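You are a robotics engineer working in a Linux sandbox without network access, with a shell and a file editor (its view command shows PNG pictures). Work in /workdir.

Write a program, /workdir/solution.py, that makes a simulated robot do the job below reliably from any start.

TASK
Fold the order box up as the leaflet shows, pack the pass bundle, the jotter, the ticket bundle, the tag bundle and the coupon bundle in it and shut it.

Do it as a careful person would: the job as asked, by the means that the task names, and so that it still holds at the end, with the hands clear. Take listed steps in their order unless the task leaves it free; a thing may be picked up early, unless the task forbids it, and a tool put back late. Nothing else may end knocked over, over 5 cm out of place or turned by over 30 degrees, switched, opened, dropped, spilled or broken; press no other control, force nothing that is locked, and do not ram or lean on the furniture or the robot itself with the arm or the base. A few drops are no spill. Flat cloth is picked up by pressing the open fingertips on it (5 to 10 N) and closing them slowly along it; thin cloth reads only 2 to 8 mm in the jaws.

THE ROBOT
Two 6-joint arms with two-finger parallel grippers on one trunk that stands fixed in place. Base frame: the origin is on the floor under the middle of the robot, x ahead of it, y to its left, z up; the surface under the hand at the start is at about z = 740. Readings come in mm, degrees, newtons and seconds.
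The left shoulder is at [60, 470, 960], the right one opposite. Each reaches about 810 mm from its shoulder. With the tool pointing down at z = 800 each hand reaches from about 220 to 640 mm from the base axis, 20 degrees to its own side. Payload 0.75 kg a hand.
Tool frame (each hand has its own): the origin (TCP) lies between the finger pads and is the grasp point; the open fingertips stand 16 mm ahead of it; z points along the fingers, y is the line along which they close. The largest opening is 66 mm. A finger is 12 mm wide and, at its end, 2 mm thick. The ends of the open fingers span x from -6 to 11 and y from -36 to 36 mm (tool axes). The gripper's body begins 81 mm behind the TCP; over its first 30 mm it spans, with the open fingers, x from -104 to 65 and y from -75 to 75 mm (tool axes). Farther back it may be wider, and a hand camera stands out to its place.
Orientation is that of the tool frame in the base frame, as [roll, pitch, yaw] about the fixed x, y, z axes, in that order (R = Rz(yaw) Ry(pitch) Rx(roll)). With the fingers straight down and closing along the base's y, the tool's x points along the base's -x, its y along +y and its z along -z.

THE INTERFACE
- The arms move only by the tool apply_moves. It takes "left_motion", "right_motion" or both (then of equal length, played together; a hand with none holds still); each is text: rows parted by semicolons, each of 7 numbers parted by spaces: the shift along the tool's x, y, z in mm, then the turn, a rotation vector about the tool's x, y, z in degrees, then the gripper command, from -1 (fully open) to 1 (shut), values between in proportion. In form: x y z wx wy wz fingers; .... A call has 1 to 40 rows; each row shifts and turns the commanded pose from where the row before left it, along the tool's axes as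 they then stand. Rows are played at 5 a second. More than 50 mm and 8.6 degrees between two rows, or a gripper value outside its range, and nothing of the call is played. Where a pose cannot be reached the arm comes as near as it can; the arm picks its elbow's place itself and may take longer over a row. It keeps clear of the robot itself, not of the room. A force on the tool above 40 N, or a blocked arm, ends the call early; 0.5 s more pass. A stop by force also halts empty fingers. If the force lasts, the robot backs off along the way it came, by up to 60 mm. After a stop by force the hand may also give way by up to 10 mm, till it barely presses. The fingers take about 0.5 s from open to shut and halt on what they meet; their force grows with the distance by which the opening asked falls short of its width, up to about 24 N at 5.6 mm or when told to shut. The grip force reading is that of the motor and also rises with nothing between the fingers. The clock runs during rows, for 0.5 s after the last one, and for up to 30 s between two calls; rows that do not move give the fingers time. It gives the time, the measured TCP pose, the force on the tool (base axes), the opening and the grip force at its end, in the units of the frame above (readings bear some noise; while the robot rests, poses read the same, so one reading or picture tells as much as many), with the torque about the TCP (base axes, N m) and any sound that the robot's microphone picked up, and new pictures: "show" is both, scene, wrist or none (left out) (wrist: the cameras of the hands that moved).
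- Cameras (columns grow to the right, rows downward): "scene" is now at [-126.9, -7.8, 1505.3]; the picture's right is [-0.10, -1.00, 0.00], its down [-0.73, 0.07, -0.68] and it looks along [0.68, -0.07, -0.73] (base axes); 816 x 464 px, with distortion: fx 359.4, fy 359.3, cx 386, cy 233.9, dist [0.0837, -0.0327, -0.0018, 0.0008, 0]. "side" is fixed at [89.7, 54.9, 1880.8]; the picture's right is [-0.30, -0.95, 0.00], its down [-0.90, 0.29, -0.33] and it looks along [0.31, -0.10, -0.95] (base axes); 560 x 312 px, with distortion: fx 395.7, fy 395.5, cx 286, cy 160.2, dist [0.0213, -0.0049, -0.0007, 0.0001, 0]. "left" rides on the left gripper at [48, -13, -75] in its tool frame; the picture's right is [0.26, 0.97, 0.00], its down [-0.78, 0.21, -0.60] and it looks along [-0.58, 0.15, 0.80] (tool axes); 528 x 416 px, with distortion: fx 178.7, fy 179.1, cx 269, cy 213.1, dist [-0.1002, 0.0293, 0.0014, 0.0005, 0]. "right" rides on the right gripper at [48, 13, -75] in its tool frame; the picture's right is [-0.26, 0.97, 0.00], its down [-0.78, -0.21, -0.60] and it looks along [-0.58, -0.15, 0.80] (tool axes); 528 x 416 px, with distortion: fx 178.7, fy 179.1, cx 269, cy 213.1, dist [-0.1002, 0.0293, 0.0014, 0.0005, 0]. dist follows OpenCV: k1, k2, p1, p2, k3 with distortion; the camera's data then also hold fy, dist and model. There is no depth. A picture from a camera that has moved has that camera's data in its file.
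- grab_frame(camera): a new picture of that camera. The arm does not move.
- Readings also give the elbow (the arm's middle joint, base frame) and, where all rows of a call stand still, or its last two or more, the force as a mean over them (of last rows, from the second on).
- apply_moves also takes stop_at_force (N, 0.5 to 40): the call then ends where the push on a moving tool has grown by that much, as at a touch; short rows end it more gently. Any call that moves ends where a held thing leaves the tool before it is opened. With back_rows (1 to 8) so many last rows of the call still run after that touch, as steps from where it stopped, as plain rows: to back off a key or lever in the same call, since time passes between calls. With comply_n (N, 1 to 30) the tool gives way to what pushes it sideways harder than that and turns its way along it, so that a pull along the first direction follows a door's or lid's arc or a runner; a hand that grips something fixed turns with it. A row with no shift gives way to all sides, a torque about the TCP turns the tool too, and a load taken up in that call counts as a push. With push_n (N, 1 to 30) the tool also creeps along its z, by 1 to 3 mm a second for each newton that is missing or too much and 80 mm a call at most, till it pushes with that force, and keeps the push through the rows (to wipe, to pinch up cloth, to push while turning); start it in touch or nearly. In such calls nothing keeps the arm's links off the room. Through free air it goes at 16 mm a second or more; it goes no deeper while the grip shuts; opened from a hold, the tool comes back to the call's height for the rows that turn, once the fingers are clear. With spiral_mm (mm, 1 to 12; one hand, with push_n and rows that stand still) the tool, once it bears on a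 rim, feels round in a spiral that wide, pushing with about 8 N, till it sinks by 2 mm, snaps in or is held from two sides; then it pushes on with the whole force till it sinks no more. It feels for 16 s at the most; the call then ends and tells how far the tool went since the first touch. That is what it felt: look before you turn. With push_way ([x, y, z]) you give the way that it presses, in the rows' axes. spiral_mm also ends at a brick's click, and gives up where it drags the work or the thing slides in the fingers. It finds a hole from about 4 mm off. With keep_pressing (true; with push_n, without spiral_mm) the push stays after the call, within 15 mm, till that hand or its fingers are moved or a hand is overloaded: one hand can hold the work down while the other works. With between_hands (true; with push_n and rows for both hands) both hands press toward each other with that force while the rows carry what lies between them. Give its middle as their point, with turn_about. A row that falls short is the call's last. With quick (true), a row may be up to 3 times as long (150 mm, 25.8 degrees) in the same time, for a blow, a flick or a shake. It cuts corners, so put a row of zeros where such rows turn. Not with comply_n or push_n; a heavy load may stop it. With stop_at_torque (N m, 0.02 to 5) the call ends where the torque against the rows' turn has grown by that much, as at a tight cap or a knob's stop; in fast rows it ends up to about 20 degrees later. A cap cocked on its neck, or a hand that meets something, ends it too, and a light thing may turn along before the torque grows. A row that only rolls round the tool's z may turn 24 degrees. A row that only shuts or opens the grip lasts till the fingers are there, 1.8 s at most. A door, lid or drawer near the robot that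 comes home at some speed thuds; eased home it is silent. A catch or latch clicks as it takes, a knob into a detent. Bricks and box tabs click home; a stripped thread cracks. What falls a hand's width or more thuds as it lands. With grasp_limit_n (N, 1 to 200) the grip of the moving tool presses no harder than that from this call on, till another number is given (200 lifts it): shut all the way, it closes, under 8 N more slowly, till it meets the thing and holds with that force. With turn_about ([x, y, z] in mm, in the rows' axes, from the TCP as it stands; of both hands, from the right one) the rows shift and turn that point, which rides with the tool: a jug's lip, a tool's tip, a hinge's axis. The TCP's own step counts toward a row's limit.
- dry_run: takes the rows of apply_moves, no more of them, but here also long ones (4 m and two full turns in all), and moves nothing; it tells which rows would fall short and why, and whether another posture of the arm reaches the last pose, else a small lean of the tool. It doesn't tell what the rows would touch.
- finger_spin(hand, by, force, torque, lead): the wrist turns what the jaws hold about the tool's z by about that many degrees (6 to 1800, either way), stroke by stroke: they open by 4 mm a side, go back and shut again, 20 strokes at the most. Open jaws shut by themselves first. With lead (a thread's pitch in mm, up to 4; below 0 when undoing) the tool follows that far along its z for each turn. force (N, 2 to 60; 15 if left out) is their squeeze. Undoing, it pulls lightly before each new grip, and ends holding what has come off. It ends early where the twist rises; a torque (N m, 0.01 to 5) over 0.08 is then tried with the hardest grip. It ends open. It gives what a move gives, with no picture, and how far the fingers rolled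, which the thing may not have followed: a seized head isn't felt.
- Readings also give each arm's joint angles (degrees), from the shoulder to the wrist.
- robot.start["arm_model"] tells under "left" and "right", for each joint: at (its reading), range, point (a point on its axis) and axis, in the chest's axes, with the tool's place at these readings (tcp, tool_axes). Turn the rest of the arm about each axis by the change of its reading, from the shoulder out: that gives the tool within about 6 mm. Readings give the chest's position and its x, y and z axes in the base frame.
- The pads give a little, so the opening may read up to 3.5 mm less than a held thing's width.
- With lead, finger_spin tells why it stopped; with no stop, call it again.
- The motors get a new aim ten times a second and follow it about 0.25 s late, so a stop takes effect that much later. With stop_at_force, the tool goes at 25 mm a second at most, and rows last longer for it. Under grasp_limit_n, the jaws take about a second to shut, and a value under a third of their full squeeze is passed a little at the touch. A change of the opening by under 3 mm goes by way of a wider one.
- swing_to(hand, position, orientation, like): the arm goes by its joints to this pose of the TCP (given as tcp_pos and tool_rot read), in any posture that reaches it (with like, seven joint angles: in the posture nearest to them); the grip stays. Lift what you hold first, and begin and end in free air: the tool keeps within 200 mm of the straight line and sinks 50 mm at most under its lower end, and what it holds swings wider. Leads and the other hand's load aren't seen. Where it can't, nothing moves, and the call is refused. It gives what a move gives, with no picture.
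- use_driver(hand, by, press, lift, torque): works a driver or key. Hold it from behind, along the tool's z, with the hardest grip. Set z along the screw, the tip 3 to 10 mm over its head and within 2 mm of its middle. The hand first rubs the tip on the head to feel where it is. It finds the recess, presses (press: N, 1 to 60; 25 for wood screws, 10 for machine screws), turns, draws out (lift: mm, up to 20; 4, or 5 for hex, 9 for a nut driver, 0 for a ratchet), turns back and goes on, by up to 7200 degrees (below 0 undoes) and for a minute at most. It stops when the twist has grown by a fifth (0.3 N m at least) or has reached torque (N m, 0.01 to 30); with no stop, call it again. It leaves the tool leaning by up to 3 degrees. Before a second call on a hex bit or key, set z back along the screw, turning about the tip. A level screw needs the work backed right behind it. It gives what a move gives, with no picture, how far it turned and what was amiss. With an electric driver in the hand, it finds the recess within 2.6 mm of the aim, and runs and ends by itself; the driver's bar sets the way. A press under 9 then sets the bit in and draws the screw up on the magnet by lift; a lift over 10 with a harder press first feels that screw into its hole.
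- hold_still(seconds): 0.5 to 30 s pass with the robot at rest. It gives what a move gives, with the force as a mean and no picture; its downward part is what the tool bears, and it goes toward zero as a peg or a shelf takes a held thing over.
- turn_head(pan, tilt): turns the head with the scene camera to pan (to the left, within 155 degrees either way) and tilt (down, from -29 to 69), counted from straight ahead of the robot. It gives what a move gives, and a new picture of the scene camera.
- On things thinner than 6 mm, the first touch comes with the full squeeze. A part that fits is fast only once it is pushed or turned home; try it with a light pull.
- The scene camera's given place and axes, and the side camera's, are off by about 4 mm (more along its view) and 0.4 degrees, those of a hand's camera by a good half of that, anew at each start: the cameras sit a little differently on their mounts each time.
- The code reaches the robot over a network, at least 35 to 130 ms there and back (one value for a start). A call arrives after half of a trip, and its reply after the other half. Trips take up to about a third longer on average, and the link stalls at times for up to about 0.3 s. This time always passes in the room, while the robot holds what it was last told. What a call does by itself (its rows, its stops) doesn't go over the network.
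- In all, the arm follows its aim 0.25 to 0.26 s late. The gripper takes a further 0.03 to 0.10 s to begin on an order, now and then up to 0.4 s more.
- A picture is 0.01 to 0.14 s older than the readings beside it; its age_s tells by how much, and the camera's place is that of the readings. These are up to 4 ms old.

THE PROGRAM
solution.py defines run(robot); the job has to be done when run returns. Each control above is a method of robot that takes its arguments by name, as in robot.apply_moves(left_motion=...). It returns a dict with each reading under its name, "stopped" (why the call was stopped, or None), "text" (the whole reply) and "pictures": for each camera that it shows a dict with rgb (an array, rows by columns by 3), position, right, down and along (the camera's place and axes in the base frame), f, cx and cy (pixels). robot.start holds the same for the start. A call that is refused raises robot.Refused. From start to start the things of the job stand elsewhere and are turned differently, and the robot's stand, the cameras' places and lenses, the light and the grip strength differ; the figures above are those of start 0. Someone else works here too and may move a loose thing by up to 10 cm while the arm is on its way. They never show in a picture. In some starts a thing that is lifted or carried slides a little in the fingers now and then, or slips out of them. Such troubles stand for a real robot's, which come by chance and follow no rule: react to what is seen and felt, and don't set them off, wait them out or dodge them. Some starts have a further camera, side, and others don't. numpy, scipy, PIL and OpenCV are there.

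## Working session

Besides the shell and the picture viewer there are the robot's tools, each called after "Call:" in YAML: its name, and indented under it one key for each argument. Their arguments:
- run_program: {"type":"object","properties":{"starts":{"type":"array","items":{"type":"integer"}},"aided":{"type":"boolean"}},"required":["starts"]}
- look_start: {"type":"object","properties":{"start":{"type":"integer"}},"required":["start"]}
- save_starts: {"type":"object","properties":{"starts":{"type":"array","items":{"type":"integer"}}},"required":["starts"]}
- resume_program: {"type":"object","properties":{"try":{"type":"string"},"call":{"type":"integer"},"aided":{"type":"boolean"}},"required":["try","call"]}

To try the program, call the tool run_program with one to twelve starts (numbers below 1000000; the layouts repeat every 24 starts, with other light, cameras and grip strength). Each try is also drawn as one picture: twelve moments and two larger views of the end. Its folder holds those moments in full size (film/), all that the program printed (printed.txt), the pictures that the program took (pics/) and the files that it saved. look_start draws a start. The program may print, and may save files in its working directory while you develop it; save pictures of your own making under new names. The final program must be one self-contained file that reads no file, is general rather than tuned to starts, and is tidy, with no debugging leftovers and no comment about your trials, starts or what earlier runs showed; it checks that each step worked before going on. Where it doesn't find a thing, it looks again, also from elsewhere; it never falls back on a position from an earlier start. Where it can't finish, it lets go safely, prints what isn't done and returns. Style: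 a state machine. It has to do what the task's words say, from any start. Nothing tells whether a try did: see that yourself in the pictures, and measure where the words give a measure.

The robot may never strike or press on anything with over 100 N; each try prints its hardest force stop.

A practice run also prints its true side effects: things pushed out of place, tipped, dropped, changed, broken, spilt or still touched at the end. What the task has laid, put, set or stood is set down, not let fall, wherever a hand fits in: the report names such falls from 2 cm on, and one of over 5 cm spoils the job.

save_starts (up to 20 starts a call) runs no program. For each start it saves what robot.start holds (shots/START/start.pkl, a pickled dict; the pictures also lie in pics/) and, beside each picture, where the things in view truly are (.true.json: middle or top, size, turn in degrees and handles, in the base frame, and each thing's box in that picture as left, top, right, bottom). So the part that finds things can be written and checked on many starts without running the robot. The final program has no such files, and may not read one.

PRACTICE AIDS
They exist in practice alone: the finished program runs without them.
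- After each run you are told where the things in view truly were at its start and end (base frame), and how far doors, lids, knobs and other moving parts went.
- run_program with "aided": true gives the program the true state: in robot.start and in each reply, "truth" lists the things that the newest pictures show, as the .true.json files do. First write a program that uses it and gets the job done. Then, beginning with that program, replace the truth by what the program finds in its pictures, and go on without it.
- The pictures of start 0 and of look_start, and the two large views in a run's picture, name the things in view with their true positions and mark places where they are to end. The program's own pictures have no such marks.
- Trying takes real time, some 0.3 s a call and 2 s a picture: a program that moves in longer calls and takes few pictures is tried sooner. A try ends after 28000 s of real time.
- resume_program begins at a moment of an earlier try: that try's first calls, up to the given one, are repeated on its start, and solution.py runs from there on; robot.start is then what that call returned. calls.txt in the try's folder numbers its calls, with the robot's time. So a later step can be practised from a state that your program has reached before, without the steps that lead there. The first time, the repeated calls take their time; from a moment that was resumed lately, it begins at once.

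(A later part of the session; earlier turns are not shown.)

View /workdir/pics/end111.png

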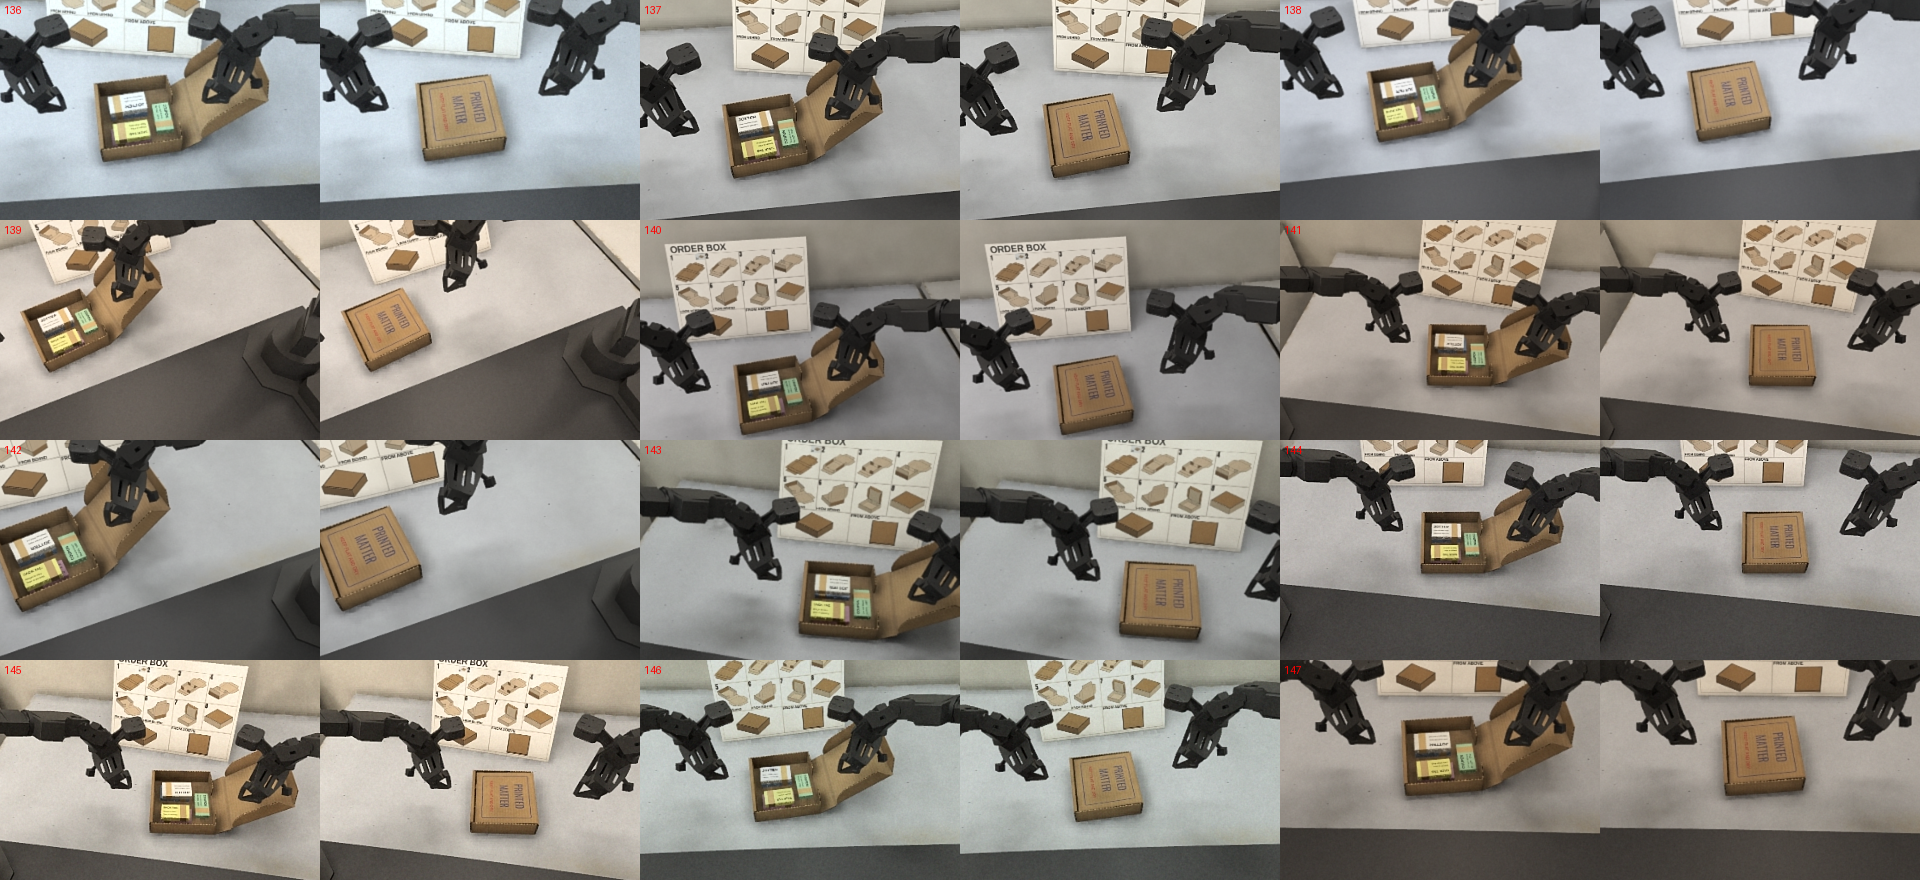

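```bash
cd /workdir && for x in 137:267 142:273 143:301 145:405 147:241 147:260; do s=${x%:*}; c=${x#*:}; echo "== $s"; sed -n "$((c-14)),$((c+3))p" runs/111_start$s/calls.txt | cut -c1-90 | tr '\n' '|'; echo; done; ls runs/111_start137 runs/111_start137/pics | head -30; cat dev/mm.py; cat src/i_job.py
```

```text
== 137
253 484.6 s apply_moves|254 487.4 s apply_moves|255 488.6 s apply_moves|256 489.7 s apply_moves|257 493.5 s apply_moves|258 495.3 s apply_moves|259 497.7 s apply_moves|260 499.1 s apply_moves|261 506.9 s apply_moves|262 511.1 s apply_moves|263 512.1 s apply_moves|264 513.3 s apply_moves|265 514.7 s apply_moves|266 515.8 s apply_moves|267 516.6 s swing_to|268 517.6 s apply_moves|269 518.4 s swing_to|270 521.8 s apply_moves|
== 142
259 481.3 s apply_moves|260 484.1 s apply_moves|261 485.2 s apply_moves|262 486.3 s apply_moves|263 491.1 s apply_moves|264 492.9 s apply_moves|265 495.2 s apply_moves|266 496.6 s apply_moves|267 504.4 s apply_moves|268 509.6 s apply_moves|269 510.5 s apply_moves|270 511.7 s apply_moves|271 513.0 s apply_moves|272 514.0 s apply_moves|273 514.8 s swing_to|274 515.8 s apply_moves|275 516.5 s swing_to|276 519.9 s apply_moves|
== 143
287 543.0 s apply_moves|288 545.8 s apply_moves|289 547.0 s apply_moves|290 548.1 s apply_moves|291 552.0 s apply_moves|292 553.8 s apply_moves|293 556.2 s apply_moves|294 557.6 s apply_moves|295 565.4 s apply_moves|296 569.6 s apply_moves|297 570.6 s apply_moves|298 571.9 s apply_moves|299 573.3 s apply_moves|300 574.3 s apply_moves|301 575.1 s swing_to|302 576.1 s apply_moves|303 577.0 s swing_to|304 580.4 s apply_moves|
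== 145
391 808.1 s grab_frame|392 808.2 s grab_frame|393 815.1 s apply_moves|394 815.2 s grab_frame|395 817.1 s apply_moves|396 819.1 s apply_moves|397 820.3 s apply_moves|398 822.1 s apply_moves|399 824.3 s apply_moves|400 825.7 s apply_moves|401 827.2 s apply_moves|402 828.4 s apply_moves|403 829.6 s apply_moves|404 830.6 s apply_moves|405 831.4 s swing_to|406 832.2 s apply_moves|407 833.0 s swing_to|408 838.2 s apply_moves|
== 147
227 447.4 s apply_moves|228 450.2 s apply_moves|229 451.4 s apply_moves|230 452.5 s apply_moves|231 457.3 s apply_moves|232 459.1 s apply_moves|233 461.6 s apply_moves|234 463.0 s apply_moves|235 470.8 s apply_moves|236 476.0 s apply_moves|237 477.1 s apply_moves|238 478.3 s apply_moves|239 479.7 s apply_moves|240 480.7 s apply_moves|241 481.5 s swing_to|242 482.5 s apply_moves|243 483.4 s swing_to|244 486.8 s apply_moves|
== 147
246 487.1 s grab_frame|247 487.2 s grab_frame|248 492.5 s apply_moves|249 492.7 s grab_frame|250 494.5 s apply_moves|251 496.5 s apply_moves|252 497.7 s apply_moves|253 500.3 s apply_moves|254 502.5 s apply_moves|255 503.7 s apply_moves|256 504.9 s apply_moves|257 506.1 s apply_moves|258 507.7 s apply_moves|259 508.6 s apply_moves|260 509.4 s swing_to|261 510.4 s apply_moves|262 511.2 s swing_to|263 514.7 s apply_moves|
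runs/111_start137:
calls.txt
film
film.png
pics
printed.txt
solution.py

runs/111_start137/pics:
000_left.json
000_left.png
000_right.json
000_right.png
000_scene.json
000_scene.png
000_side.json
000_side.png
004_scene.json
004_scene.png
007_left.json
007_left.png
011_left.json
011_left.png
015_left.json
015_left.png
018_left.json
018_left.png
022_left.json
022_left.png
025_scene.json
#!/usr/bin/env python3
"""mm.py DIR 313s 315r ... : montage of a tidy run's pictures"""
import sys,glob
from PIL import Image, ImageDraw
d=sys.argv[1]; crop=(260,150,560,375); S=(400,300); cols=4; ims=[]
for n in sys.argv[2:]:
    if n.startswith('crop='): crop=tuple(map(int,n[5:].split(','))); continue
    if n.startswith('cols='): cols=int(n[5:]); continue
    if n.startswith('size='): S=tuple(map(int,n[5:].split(','))); continue
    cam={'s':'scene','l':'left','r':'right'}[n[-1]]
    im=Image.open(f'{d}/pics/{int(n[:-1]):03d}_{cam}.png').convert('RGB')
    im=im.crop(crop) if cam=='scene' else im.rotate(180)
    im=im.resize(S,Image.LANCZOS).point(lambda v:int(255*(v/255)**0.8)); ImageDraw.Draw(im).text((3,3),n,fill=(255,0,0)); ims.append(im)
W=Image.new('RGB',(S[0]*min(cols,len(ims)),S[1]*((len(ims)+cols-1)//cols)))
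for i,im in enumerate(ims): W.paste(im,(i%cols*S[0],i//cols*S[1]))
W.save('/workdir/pics/m.png')
# -------------------------------------------------------- the state machine

# Where the box is to lie (x, y, yaw) for each part of the work to be within reach.
NEAR_PLACE, FAR_PLACE, EARS_PLACE = vec(412, 35, 0), vec(371, 55, 7), vec(395, 5, 0)
LID_PLACE, PACKING_PLACE, SHUTTING_PLACE = vec(385, 10, -10), vec(355, 0, 85), vec(410, 10, 5)

# A stage has a place for the box, a test of what has been seen, and a step that is repeated till the test holds.
Stage = namedtuple("Stage", "title place focus done step tries")


def fold_stage(title, name, place):
    def step(rig):
        (fold_over if edge_is_up(rig, name) else pinch_up)(rig, name)
    return Stage(title, place, 0, lambda rig: raised(rig, name) > FOLDS[name].least, step, 14)


def ear_stage(title, name):
    return Stage(title, EARS_PLACE, 0, lambda rig: name in rig.peaks, lambda rig: turn_ear(rig, name), 6)


def front_stage():
    def step(rig):
        (lock_front if rig.estimate.angle("front") > 17 else lift_front)(rig)

    def done(rig):
        locked = rig.estimate.angle("front") > UPRIGHT and rig.clicks >= 2
        if locked:
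            rig.estimate.take(rig.estimate.supposing(FRONT_SHUT)).settle()
        return locked
    return Stage("lock the front wall", EARS_PLACE, 0, done, step, 8)


def back_stage():
    def step(rig):
        if lid_slope(rig) > 6 or edge_is_up(rig, "flap"):
            lift_lid(rig)
        else:
            pinch_up(rig, "flap")
    return Stage("raise the back wall", LID_PLACE, -100, lambda rig: rig.estimate.angle("back") > 30, step, 14)


def rim_stage(title, name):
    return Stage(title, LID_PLACE, -100, lambda rig: rig.estimate.angle(name) > FOLDS[name].least,
                 lambda rig: turn_rim(rig, name), 6)


def pack_stage(name):
    def done(rig):
        bundle, target = rig.bundles.get(name), berth(rig, name)
        x, y, yaw = (bundle.place - target.place) @ box_axes(rig) if bundle else (99, 99, 0)
        if abs(x) < BERTHS[name][4] and abs(y) < 10 and abs(wrap(yaw, 180)) < 9:
            rig.packed.append(name)
        return name in rig.packed

    def step(rig):
        rig.bundles.update({packed: berth(rig, packed) for packed in rig.packed})
        find_bundles(rig, [name])
        move_bundle(rig, name, berth(rig, name))
        return "decide"
    return Stage("pack the " + name, PACKING_PLACE, 0, done, step, 12)


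STAGES = [
    fold_stage("raise the near side wall", ("side", NEAR), NEAR_PLACE),
    fold_stage("raise the far side wall", ("side", FAR), FAR_PLACE),
    *[ear_stage("turn in ear %d" % number, name) for number, name in enumerate(EARS, 1)],
    fold_stage("crease the front wall's top", "top", EARS_PLACE),
    front_stage(),
    back_stage(),
    rim_stage("turn in the near wing", ("wing", NEAR)),
    rim_stage("turn in the far wing", ("wing", FAR)),
    rim_stage("turn in the lid's flap", "flap"),
    *[pack_stage(name) for name in BUNDLES],
    Stage("shut the lid", SHUTTING_PLACE, 0, lambda rig: lid_slope(rig) > 177,
          lambda rig: (press_lid if lid_slope(rig) > 168 else shut_lid)(rig), 5),
]


class Job:
    """Each state is a method that gives the name of the next state; trouble leads to "recover"."""

    def __init__(self, rig):
        self.rig = rig
        self.stages = list(STAGES)
        self.calibrated = False
        self.tries = Counter()
        self.trouble = None

    def run(self, state="survey"):
        while state != "end":
            try:
                state = getattr(self, state)()
            except Exception as trouble:
                say("  TROUBLE", self.rig.robot.n, state, trouble if isinstance(trouble, Trouble) else traceback.format_exc()[-700:])
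                self.trouble = trouble
                state = "recover" if self.may_try("recover", 8) else "give_up"

    def may_try(self, what, limit):
        self.tries[what] += 1
        return self.tries[what] <= limit

    def survey(self):
        for hand in HANDS:
            self.rig.swing(hand, rest_pose(hand))
        search_box(self.rig)
        calibrate(self.rig)
        self.calibrated = True
        mark(self.rig, "cal", len(self.stages))
        return "decide"

    def decide(self):
        while self.stages and self.stages[0].done(self.rig):
            mark(self.rig, self.stages[0].title, len(self.stages) - 1)
            del self.stages[0]
            self.tries.clear()
            self.trouble = None
        if not self.stages:
            return "finish"
        self.rig.focus = self.stages[0].focus
        off = abs(self.stages[0].place - self.rig.estimate.x[PLACE])
        allowed = (5, 5, 2) if isinstance(self.trouble, Cramped) else (14, 16, 5)
        return "clear" if (off > allowed).any() else "work"

    def clear(self):
        """Put a bundle that lies in the box's way aside."""
        rig = self.rig
        loose = [name for name in BUNDLES if name not in rig.packed]
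        find_bundles(rig, loose)
        swept = swept_by(rig, [stage.place for stage in self.stages[:-len(BUNDLES) - 1] or self.stages[:1]])
        in_way = [name for name in loose if rig.bundles[name].distance(swept) < CLEARANCE]
        if not in_way:
            return "slide"
        if not self.may_try("clear", 20):
            return "give_up"
        move_bundle(rig, in_way[0], parking_place(rig, in_way[0], swept))
        return "clear"

    def slide(self):
        if not self.may_try("slide", 6):
            return "give_up"
        self.trouble = None
        (drag_box if lid_slope(self.rig) > 15 else slide_box)(self.rig, self.stages[0].place)
        return "inspect"

    def work(self):
        stage = self.stages[0]
        if not self.may_try("work", stage.tries):
            return "give_up"
        return stage.step(self.rig) or "inspect"

    def inspect(self):
        inspect(self.rig)
        return "decide"

    def recover(self):
        back_off(self.rig)
        return "inspect" if self.calibrated else "survey"

    def finish(self):
        rest(self.rig)
        return "end"

    def give_up(self):
        print("Not done:", "; ".join(stage.title for stage in self.stages), "| last trouble:", self.trouble)
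        say("GIVE UP")
        for way_out in (back_off, rest):
            try:
                way_out(self.rig)
            except Exception as trouble:
                print("The hands could not be taken clear:", trouble)
        return "end"


def run(robot):
    Job(Rig(robot)).run()
```

```bash
cd /workdir && cat src/g_fold.py; grep -n "^def \|^class " src/h_lid.py src/g_pack.py src/f_steps.py
```

```text
# ------------------------------------------------------------------ folding

FULL_GRIP = 200
CREASE = 0.004                      # N m per degree
SET_FROM, SET_SHARE = 12, 0.55      # a crease keeps this share of what it is bent beyond that angle
HELD_SHARE = 0.64                   # and this share where it is held for a while
BASE_SPOTS = {hand: [(0, 0, 55 * s), (1, -20, 70 * s), (2, 0, 110 * s)] for hand, s in SIDE_OF.items()}

# The free edge of a flat panel: the hand that pinches it, where along it, how far from the crease,
# how hard, and how hard the inner fingertip then presses down so as not to slide.
Edge = namedtuple("Edge", "hand along width squeeze press")
EDGES = {("side", NEAR): Edge("right", -55, 51.1, 12, 19), ("side", FAR): Edge("left", 60, 51.1, 11, 30),
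         "top": Edge("left", 0, 55.9, 7.5, 19), "flap": Edge("right", 0, 43.3, 12, 19)}

# The angle at which a folded panel is to come to rest, and the least that will do.
Fold = namedtuple("Fold", "aim least")
FOLDS = {("side", NEAR): Fold(90, 86), ("side", FAR): Fold(90, 86), "top": Fold(76, 55),
         ("wing", NEAR): Fold(92, 72), ("wing", FAR): Fold(92, 72), "flap": Fold(55, 42)}
EARS = [("ear", side, end) for end in (FRONT, BACK) for side in (NEAR, FAR)]
UPRIGHT = 82
FRONT_SHUT = {"front": 90, "top": 90, "inner": 90}
FRONT_SPRUNG = [dict(zip(FRONT_SHUT, angles)) for angles in ((50, 66, 48), (50, 33, 72), (45, 70, 5), (25, 60, 5))]


def hinge_frame(rig, name, along):
    """A point on the crease, and the directions outward, along the crease and up off the parent."""
    panel = PANELS[name]
    axes, origin = rig.estimate.frames()[panel.parent]
    axis = axes @ panel.axis
    return origin + axes @ (panel.hinge + abs(panel.axis) * along), np.cross(axes[:, 2], axis), axis, axes[:, 2]


def raised(rig, name):
    """How far the panel's free end stands up from its parent."""
    return rig.estimate.angle(name) + (rig.estimate.angle("inner") if name == "top" else 0)


def edge_is_up(rig, name):
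    """Whether to try a fingertip under the panel's edge; the more often it has been pinched, the less will do."""
    return raised(rig, name) > max(12 - 3 * rig.pinches, 3)


def overbend(rig, name):
    """How far to bend a crease for it to spring back to its aim; further than last time if that fell a little short."""
    aim, start = FOLDS[name].aim, raised(rig, name)
    peak = SET_FROM + aim / HELD_SHARE
    return min(rig.peaks.get(name, peak) + (aim - start) / HELD_SHARE, 170) if start > 0.8 * aim else peak


def check_card(rig, hand, what):
    say("  card", what, rig.reply[hand + "_finger_gap"], rig.reply[hand + "_grip_force"], rig.shortfall(hand) @ box_axes(rig))
    if rig.reply[hand + "_finger_gap"] < 0.8:
        raise Trouble("the fingers do not hold " + what)


def holds(rig, hand, spots, drag=(0, 0, 0), force=23):
    """Ways to press the open fingertips on the flat card at one of the spots (cost, x, y)."""
    ways = []
    for (cost, x, y), lean, swivel in product(spots, (10, 20, 30, 38), (0, -20, 20, -40, 40)):
        point = box_point(rig, x, y, CARD)
        pose = resting_on(point, leaning(heading(hand, point) + swivel, lean), 56, force)
        ways.append((cost + abs(lean - 20) / 5 + abs(swivel) / 15, [pose, pose.but(force=pose.force + drag)]))
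    return ways


def pinches(rig, name):
    """Ways to stand one fingertip behind the crease, pinch the flat panel's edge with the other and tip it up."""
    edge = EDGES[name]
    inset = 6.0 if edge.width > 50 else 8.0
    span = edge.width + inset
    hinge, out, axis, _ = hinge_frame(rig, name, edge.along)

    def way(flip, pitch):
        foot = hinge - out * inset + UP * (CARD / 2 + 5 * abs(np.sin(pitch * RAD)))

        def pose(tilt, gap, force=0, height=0):
            axes = turn(axis * tilt) @ pointing(out * flip, out * pitch)
            return at_tip(foot + UP * height, axes, min(gap, WIDEST), -flip, (0, 0, -force))
        level = -2.6 / span / RAD + (rig.heel if name == "top" else 0)
        return [pose(level, span + 5, 19), pose(level, span - 7, 19).but(out * 3),
                pose(level - 1, span + 5, 19), pose(level - 1, span - 7, 19).but(out * 3),
                pose(36, span - 7, edge.press).but(out * 1.5), pose(36, span + 7, 5), pose(36, span + 7, 0, 20)]

    return [(abs(pitch) / 3, way(flip, pitch)) for flip in (1, -1) for pitch in (0, 8, -8, 16, -16)]


def pinch_up(rig, name):
    """Bend a flat panel up far enough to get a fingertip under its edge."""
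    hand = EDGES[name].hand
    _, out, axis, _ = hinge_frame(rig, name, 0)
    ways = choose(rig, {hand: pinches(rig, name)})
    take_places(rig, ways)
    say("  pinch", name, rig.shortfall(hand) @ box_axes(rig), "tq %.2f" % (rig.reply[hand + "_torque"] @ axis))
    _, pinch, lower, lower_pinch, tip, *leaving = ways[hand]
    outer_tip_floats = rig.reply[hand + "_torque"] @ axis < -0.2
    if outer_tip_floats and name != "top":
        rig.move({hand: [lower]})
        pinch = lower_pinch
    rig.move({hand: [pinch.but(gap=pinch.gap - 8)]}, wait=2, grasp_limit_n=EDGES[name].squeeze)
    say("  pinched", rig.shortfall(hand) @ box_axes(rig), rig.reply[hand + "_finger_gap"], rig.reply[hand + "_grip_force"])
    if name == "top" and rig.shortfall(hand) @ out < -4.5:
        rig.heel += 1
        raise Trouble("the inner fingertip slid onto the inner wall")
    rig.outcomes = [{name: 10}]
    rig.pinches += 1
    rig.move({hand: [tip.but(gap=tip.gap - 8)]})
    say("  tipped", rig.reply[hand + "_finger_gap"], rig.reply[hand + "_grip_force"])
    probe(rig, (hand,), "tipped")
    rig.move({hand: leaving}, grasp_limit_n=FULL_GRIP)


def sweeps(rig, name, peak, overlap=11):
    """Ways to carry a raised panel over with the pad of the outer finger."""
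    edge = EDGES[name]
    hinge, out, axis, up = hinge_frame(rig, name, edge.along)
    start = raised(rig, name)

    def way(flip, pitch):
        axes = pointing(out * flip, out * pitch)
        poses = []
        for angle in np.linspace(start, peak, 2 + int((peak - start) / 9)):
            radial, inward = (turn(axis * angle) @ v for v in (out, up))
            strain = angle - max(start, SET_SHARE * (angle - SET_FROM))
            force = inward * 1000 * CREASE * strain / (edge.width - overlap / 2)
            force -= radial * np.interp(angle, (50, 90), (4, 0))
            point = hinge - inward * CARD / 2
            point += radial * edge.width - up * overlap if angle < 90 else radial * (edge.width - overlap)
            point[2] = max(point[2], TABLE + 1.5 + 5 * abs(axes[2, 0]))
            poses.append(at_tip(point, axes, WIDEST, flip, force))
        return [poses[0].but(out * 6, force=(0, 0, 0))] + poses

    return [(abs(pitch) / 4, way(flip, pitch)) for flip in (1, -1) for pitch in (0, 10, -10, 20, -20, 30, -30)]


def fold_over(rig, name):
    """Fold a raised panel over beyond its angle and hold it there till the crease has set."""
    hand, holder = EDGES[name].hand, OTHER[EDGES[name].hand]
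    start, aim, peak = raised(rig, name), FOLDS[name].aim, overbend(rig, name)
    outward = hinge_frame(rig, name, 0)[1]
    ways = choose(rig, {hand: sweeps(rig, name, peak), holder: holds(rig, holder, BASE_SPOTS[holder], 3 * outward)})
    poses = ways[hand]
    take_places(rig, ways)
    ears = {ear: -14 for ear in EARS if PANELS[ear].parent == name}
    rig.outcomes = [{name: angle, **ears} for angle in (aim, aim / 2, 5)]
    if name == "top":
        rig.outcomes.append({"top": 4, "inner": aim})
    rig.peaks[name], rig.pinches = peak, 0
    rig.move({hand: poses[1:], holder: ways[holder][1:]}, speed=8)
    for wait in (3, 3, 25):
        say("  fold", name, round(peak), "short", rig.shortfall(hand) @ box_axes(rig))
        rig.trim(hand, 1)
        rig.move({hand: poses[-1:]}, wait=wait)
    say("  at peak", rig.shortfall(hand) @ box_axes(rig), rig.reply[hand + "_wrist_force"])
    probe(rig, (hand,), "peak")
    rig.arms[hand].trim[:] = 0
    back = int(len(poses) * max(aim - 25 - start, 0) / (peak - start))
    rig.move({hand: [pose.but(force=(0, 0, 0)) for pose in poses[back:][::-1]], holder: ways[holder][:1]}, speed=10)
    let_go(rig, holder)


def ear_start(rig, name):
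    """Where to grip an ear: folding the side wall leaves it splayed by up to 35 degrees."""
    return rig.estimate.angle(name) if rig.estimate.angle(name) > 10 else -17


def ear_turns(rig, name, radius=36):
    """Ways to take an ear between the fingers from above and turn it about its crease."""
    _, side, end = name
    box = box_axes(rig)
    start = ear_start(rig, name)
    hinge = box_point(rig, side * (SIDE_X + 1), end * EAR_Y, 22)

    def way(flip, pitch, lean, peak):
        def pose(angle, gap):
            turned = box @ rz(side * end * angle)
            axes = ry(-lean) @ turned @ pointing((flip, 0, 0), (pitch, 0, 0))
            return at_tip(hinge + turned @ vec(0, end * radius, 0), axes, gap)
        first = pose(start, 44)
        return [hover(first, 42), first, *[pose(angle, 0) for angle in np.linspace(start, peak, 20)],
                pose(110, 0), pose(84, 0), pose(84, 24)]

    return [(abs(pitch) / 3 + lean + (148 - peak), way(flip, pitch, lean, peak))
            for flip in (1, -1) for pitch in (0, 10, -10) for lean in (0, 3, 6) for peak in (148, 142)]


def turn_ear(rig, name):
    """Turn an ear in beyond its angle and hold it there till the crease has set.

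    An ear is hard to see against the card behind it, so the fingers' opening tells where it is.
    """
    def expect(angle):
        rig.outcomes = [{name: angle, side: rig.estimate.angle(side)}]

    hand, side = "left" if name[2] == FRONT else "right", PANELS[name].parent
    holder = OTHER[hand]
    ways = choose(rig, {hand: ear_turns(rig, name), holder: holds(rig, holder, BASE_SPOTS[holder])})
    _, first, grip, *turning, back, upright, opened = ways[hand]
    take_places(rig, ways, {hand: 3})
    expect((ear_start(rig, name) + 70) % 150 - 25)
    rig.move({hand: [first, grip]}, speed=5, wait=2)
    check_card(rig, hand, "the ear")
    expect(20)
    rig.move({hand: turning}, spin=7, wait=25)
    check_card(rig, hand, "the ear")
    expect(83)
    rig.peaks[name] = 145
    rig.move({hand: [back, upright]}, spin=7)
    release(rig, hand, opened, hover(opened, 45))
    let_go(rig, holder)


def front_lifts(rig, x=55, peak=58, depth=22):
    """Ways to take the upright inner wall between the fingers and lift the front wall by it."""
    box, (axes, origin) = box_axes(rig), rig.estimate.frames()["inner"]
    hinge = box_point(rig, x, WALL_Y, CARD / 2)
    foot = (origin + axes @ vec(x, INNER_Y - 4, 0) - hinge) @ box
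    front = rig.estimate.angle("front")
    bend = rig.estimate.angle("top") + rig.estimate.angle("inner")

    def way(flip, pitch, last):
        def pose(angle, gap):
            slope = np.interp(angle, (front, peak), (front + bend, last))
            point = rx(angle - front) @ foot + rx(slope) @ vec(0, INNER_END - INNER_Y + 4 - depth, 0)
            return at_tip(hinge + box @ point, box @ rx(slope - 90) @ pointing((0, flip, 0), (0, pitch, 0)), gap)
        return [pose(front, 40), *[pose(angle, 0) for angle in np.linspace(front, peak, 7)],
                pose(peak / 2, 0), pose(peak / 2, 36)]

    return [(abs(pitch) / 3 + (120 - last) / 3, way(flip, pitch, last))
            for flip in (1, -1) for pitch in (0, 10, 20) for last in (120, 110, 100)]


def lift_front(rig):
    """Bend the front wall up far enough to get a fingertip under it."""
    ways = choose(rig, {"left": front_lifts(rig), "right": holds(rig, "right", [(0, -25, -10), (4, -25, -25)])})
    poses = ways["left"]
    take_places(rig, ways, {"left": 35})
    creases = {name: rig.estimate.angle(name) for name in ("top", "inner")}
    rig.outcomes = [{"front": angle, **creases} for angle in (27, 5)]
    rig.move({"left": poses[1:2]}, wait=2)
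    check_card(rig, "left", "the inner wall")
    rig.move({"left": poses[2:-2]}, speed=8, wait=15)
    probe(rig, ("right",), "lifted")
    rig.move({"left": poses[-2:-1]}, speed=8)
    release(rig, "left", poses[-1], hover(poses[-1], 40))
    let_go(rig, "right")


def front_rolls(rig, x=30):
    """Ways to push the front wall upright, turn the inner wall down, squeeze both together and let go.

    The places (y, z) are those of the inner fingertip.
    """
    box = box_axes(rig)

    def way(flip, pitch):
        def pose(y, z, tilt, gap, push=0, down=0):
            axes = box @ rx(-tilt) @ pointing((0, flip, 0), (0, pitch, 0))
            return at_tip(box_point(rig, x, y, z), axes, gap, -flip, box @ vec(0, -push, -down))
        return [pose(170, 48, 50, 44), pose(145, 50, 50, 44, 1), pose(125, 57, 50, 44, 2), pose(108, 63, 50, 44, 3),
                pose(87, 69, 50, 44, 4), pose(64, 72, 50, 44, 5), pose(55, 62, 37, 47, 4), pose(52, 51, 24, 45, 3, 3),
                pose(55, 39, 12, 39, 3, 4), pose(61, 29, 3, 32, 2, 4), pose(68, 23, 0, 25, 2, 3), pose(88, 21, 0, 0, 1, 1),
                pose(68, 11, 0, 25, 2, 2), pose(88, 10, 0, 0, 1, 1), pose(61, 14, 0, 56)]

    return [(abs(pitch - 10) / 3, way(flip, pitch)) for flip in (1, -1) for pitch in (0, 10, 20)]


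def bear_down(rig, press):
    """Press harder and harder till the tabs click; gives the side (in the box's y) on which the fingertips slid off, if any."""
    rig.trim("right")
    rig.move({"right": [hover(press, 0), press]}, speed=4)
    rig.move({"right": [press.but(force=(0, 0, -force)) for force in range(10, 27, 2)]})
    for force in (26, 28, 30, 30):
        if rig.clicks < 2 and rig.shortfall("right")[2] < 15:
            rig.move({"right": [press.but(force=(0, 0, -force))]}, wait=8)
    _, y, z = rig.shortfall("right") @ box_axes(rig)
    return -np.sign(y) if z >= 15 else 0


def press_top(rig, holding, x=-70):
    """While the left hand holds the doubled front wall lightly, go round it with the right and press the tabs home from above."""
    point = box_point(rig, x, WALL_Y - 5, WALL_HEIGHT + CARD + 1) - rig.shortfall("left") * (1, 1, 0)
    start, corner = hover(rig.goal("right"), 70), box_point(rig, x - 15, -45, 0)[:2]

    def way(lean, pitch, swivel):
        press = resting_on(point, box_axes(rig) @ ry(-pitch) @ leaning(90, lean) @ rz(swivel), 0, 8)
        return [start, *transit("right", start, hover(press), [corner]), press]

    presses = [(abs(lean - 20) / 4 + abs(swivel) / 10, way(lean, pitch, swivel))
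               for lean, pitch, swivel in product((10, 20, 30), (0, 10, 20), (0, 20, -20))]
    *route, press = choose(rig, {"left": [(0, [holding])], "right": presses}, FRONT_SHUT)["right"]
    let_go(rig, "right")
    rig.move({"right": route}, speed=20)
    for _ in range(3):
        side = bear_down(rig, press)
        say("  bear", side, rig.shortfall("right") @ box_axes(rig), rig.clicks)
        if not side:
            break
        rig.move({"right": [withdrawn(press, 25), hover(press)]}, speed=6)
        press = press.but(box_axes(rig) @ vec(0, -2.5 * side, 0))
        rig.move({"right": [hover(press)]})
    probe(rig, ("right",), "seat")
    rig.move({"left": [holding.but(gap=24, force=(0, 0, 0))]}, wait=2, grasp_limit_n=FULL_GRIP)
    rig.move({"right": [press.but(force=(0, 0, -26))]}, wait=35)
    say("  pressed", rig.reply["right_wrist_force"], rig.shortfall("right"))
    probe(rig, ("right",), "held")
    rig.move({"right": [press, *route[::-1]]}, speed=20)


def lock_front(rig):
    """Raise the front wall over the ears, turn the inner wall down behind them and squeeze till its tabs click home."""
    ways = choose(rig, {"left": front_rolls(rig), "right": holds(rig, "right", [(0, 10, -45), (2, 0, -55)])}, FRONT_SHUT)
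    _, *roll, high_open, high, low_open, low, free = ways["left"]
    take_places(rig, ways)
    if rig.estimate.angle("front") < UPRIGHT:
        rig.clicks = 0
    caught = {name: 90 for name in (("side", NEAR), ("side", FAR), *EARS[:2])}
    rig.outcomes = [{**FRONT_SHUT, **caught}, *FRONT_SPRUNG]
    rig.move({"left": roll[:5]}, speed=7)
    probe(rig, ("right",), "risen")
    rig.move({"left": roll[5:]}, speed=5)
    probe(rig, ("right",), "rolled")
    draws = 0
    for opened, squeeze in [(high_open, high)] + [(low_open, low)] * 9:
        rig.move({"left": [opened, squeeze]}, speed=3, wait=5, grasp_limit_n=FULL_GRIP)
        gap = rig.reply["left_finger_gap"]
        say("  squeezed", gap, rig.reply["left_grip_force"], rig.shortfall("left") @ box_axes(rig), rig.clicks)
        if gap > 33:
            break
        if gap < 11:
            draws += 1
            draw = squeeze.but(-4 * UP, force=squeeze.force - 6 * UP)
            rig.move({"left": [draw]}, wait=2, grasp_limit_n=7)
            if rig.clicks >= 2 or draws == 2:
                press_top(rig, draw)
                break
            rig.move({"left": [draw.but(gap=13)]}, wait=2, grasp_limit_n=FULL_GRIP)
    say("  clicks", rig.clicks)
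    let_go(rig, "right")
    release(rig, "left", free, hover(free, 60))


src/h_lid.py:18:def lid_point(rig, back, lid, x, along, depth):
src/h_lid.py:24:def tray_holds(rig):
src/h_lid.py:32:def astride(rig, name, creases, spot, direction, flip, gap):
src/h_lid.py:39:def lid_lifts(rig, peak=89):
src/h_lid.py:68:def lift_lid(rig):
src/h_lid.py:89:def rim_turns(rig, name, peak):
src/h_lid.py:107:def turn_rim(rig, name):
src/h_lid.py:132:def lid_pushes(rig, steps):
src/h_lid.py:148:def shut_lid(rig, tuck_at=70):
src/h_lid.py:180:def press_lid(rig):
src/g_pack.py:18:class Bundle:
src/g_pack.py:42:def berth(rig, name):
src/g_pack.py:47:def in_tray(rig, point):
src/g_pack.py:53:def floor_under(rig, name, place):
src/g_pack.py:62:def see_bundle(rig, view, name, centres, reach=132, floor=0.0, yaws=range(-180, 180, 12)):
src/g_pack.py:74:def find_bundles(rig, names):
src/g_pack.py:98:def crowding(rig, bundle, grip):
src/g_pack.py:105:def transfers(rig, bundle, target):
src/g_pack.py:123:def look_closely(rig, hand, bundle, pose):
src/g_pack.py:130:def feel_down(rig, hand, pose):
src/g_pack.py:138:def draw_aside(rig, bundle, target):
src/g_pack.py:178:def take_bundle(rig, hand, bundle, grip):
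src/g_pack.py:193:def carry_way(rig, hand, start, end):
src/g_pack.py:204:def put_bundle(rig, hand, bundle, grip, target, leave):
src/g_pack.py:236:def back_off(rig):
src/g_pack.py:253:def move_bundle(rig, name, target):
src/g_pack.py:275:def swept_by(rig, places):
src/g_pack.py:284:def parking_place(rig, name, swept):
src/f_steps.py:7:class Moved(Trouble):
src/f_steps.py:11:def rest_pose(hand):
src/f_steps.py:15:def rest(rig):
src/f_steps.py:19:def best_fit(rig, views, guesses=({},), reaches=(12, 8, 5, 3, 3)):
src/f_steps.py:28:def table_views(rig):
src/f_steps.py:41:def search_box(rig, guesses=({},)):
src/f_steps.py:55:def calibrate(rig):
src/f_steps.py:78:def stand_back(rig):
src/f_steps.py:93:def inspect(rig):
src/f_steps.py:108:def confirm_box(rig):
src/f_steps.py:119:def hover(pose, height=15):
src/f_steps.py:123:def withdrawn(pose, distance):
src/f_steps.py:127:def take_places(rig, ways, heights={}):
src/f_steps.py:136:def let_go(rig, hand):
src/f_steps.py:140:def release(rig, hand, opened, away):
src/f_steps.py:146:def slide_places(start, end):
src/f_steps.py:151:def slide_spots(rig):
src/f_steps.py:158:def slide_box(rig, place, press=9):
src/f_steps.py:182:def drag_box(rig, place):
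```

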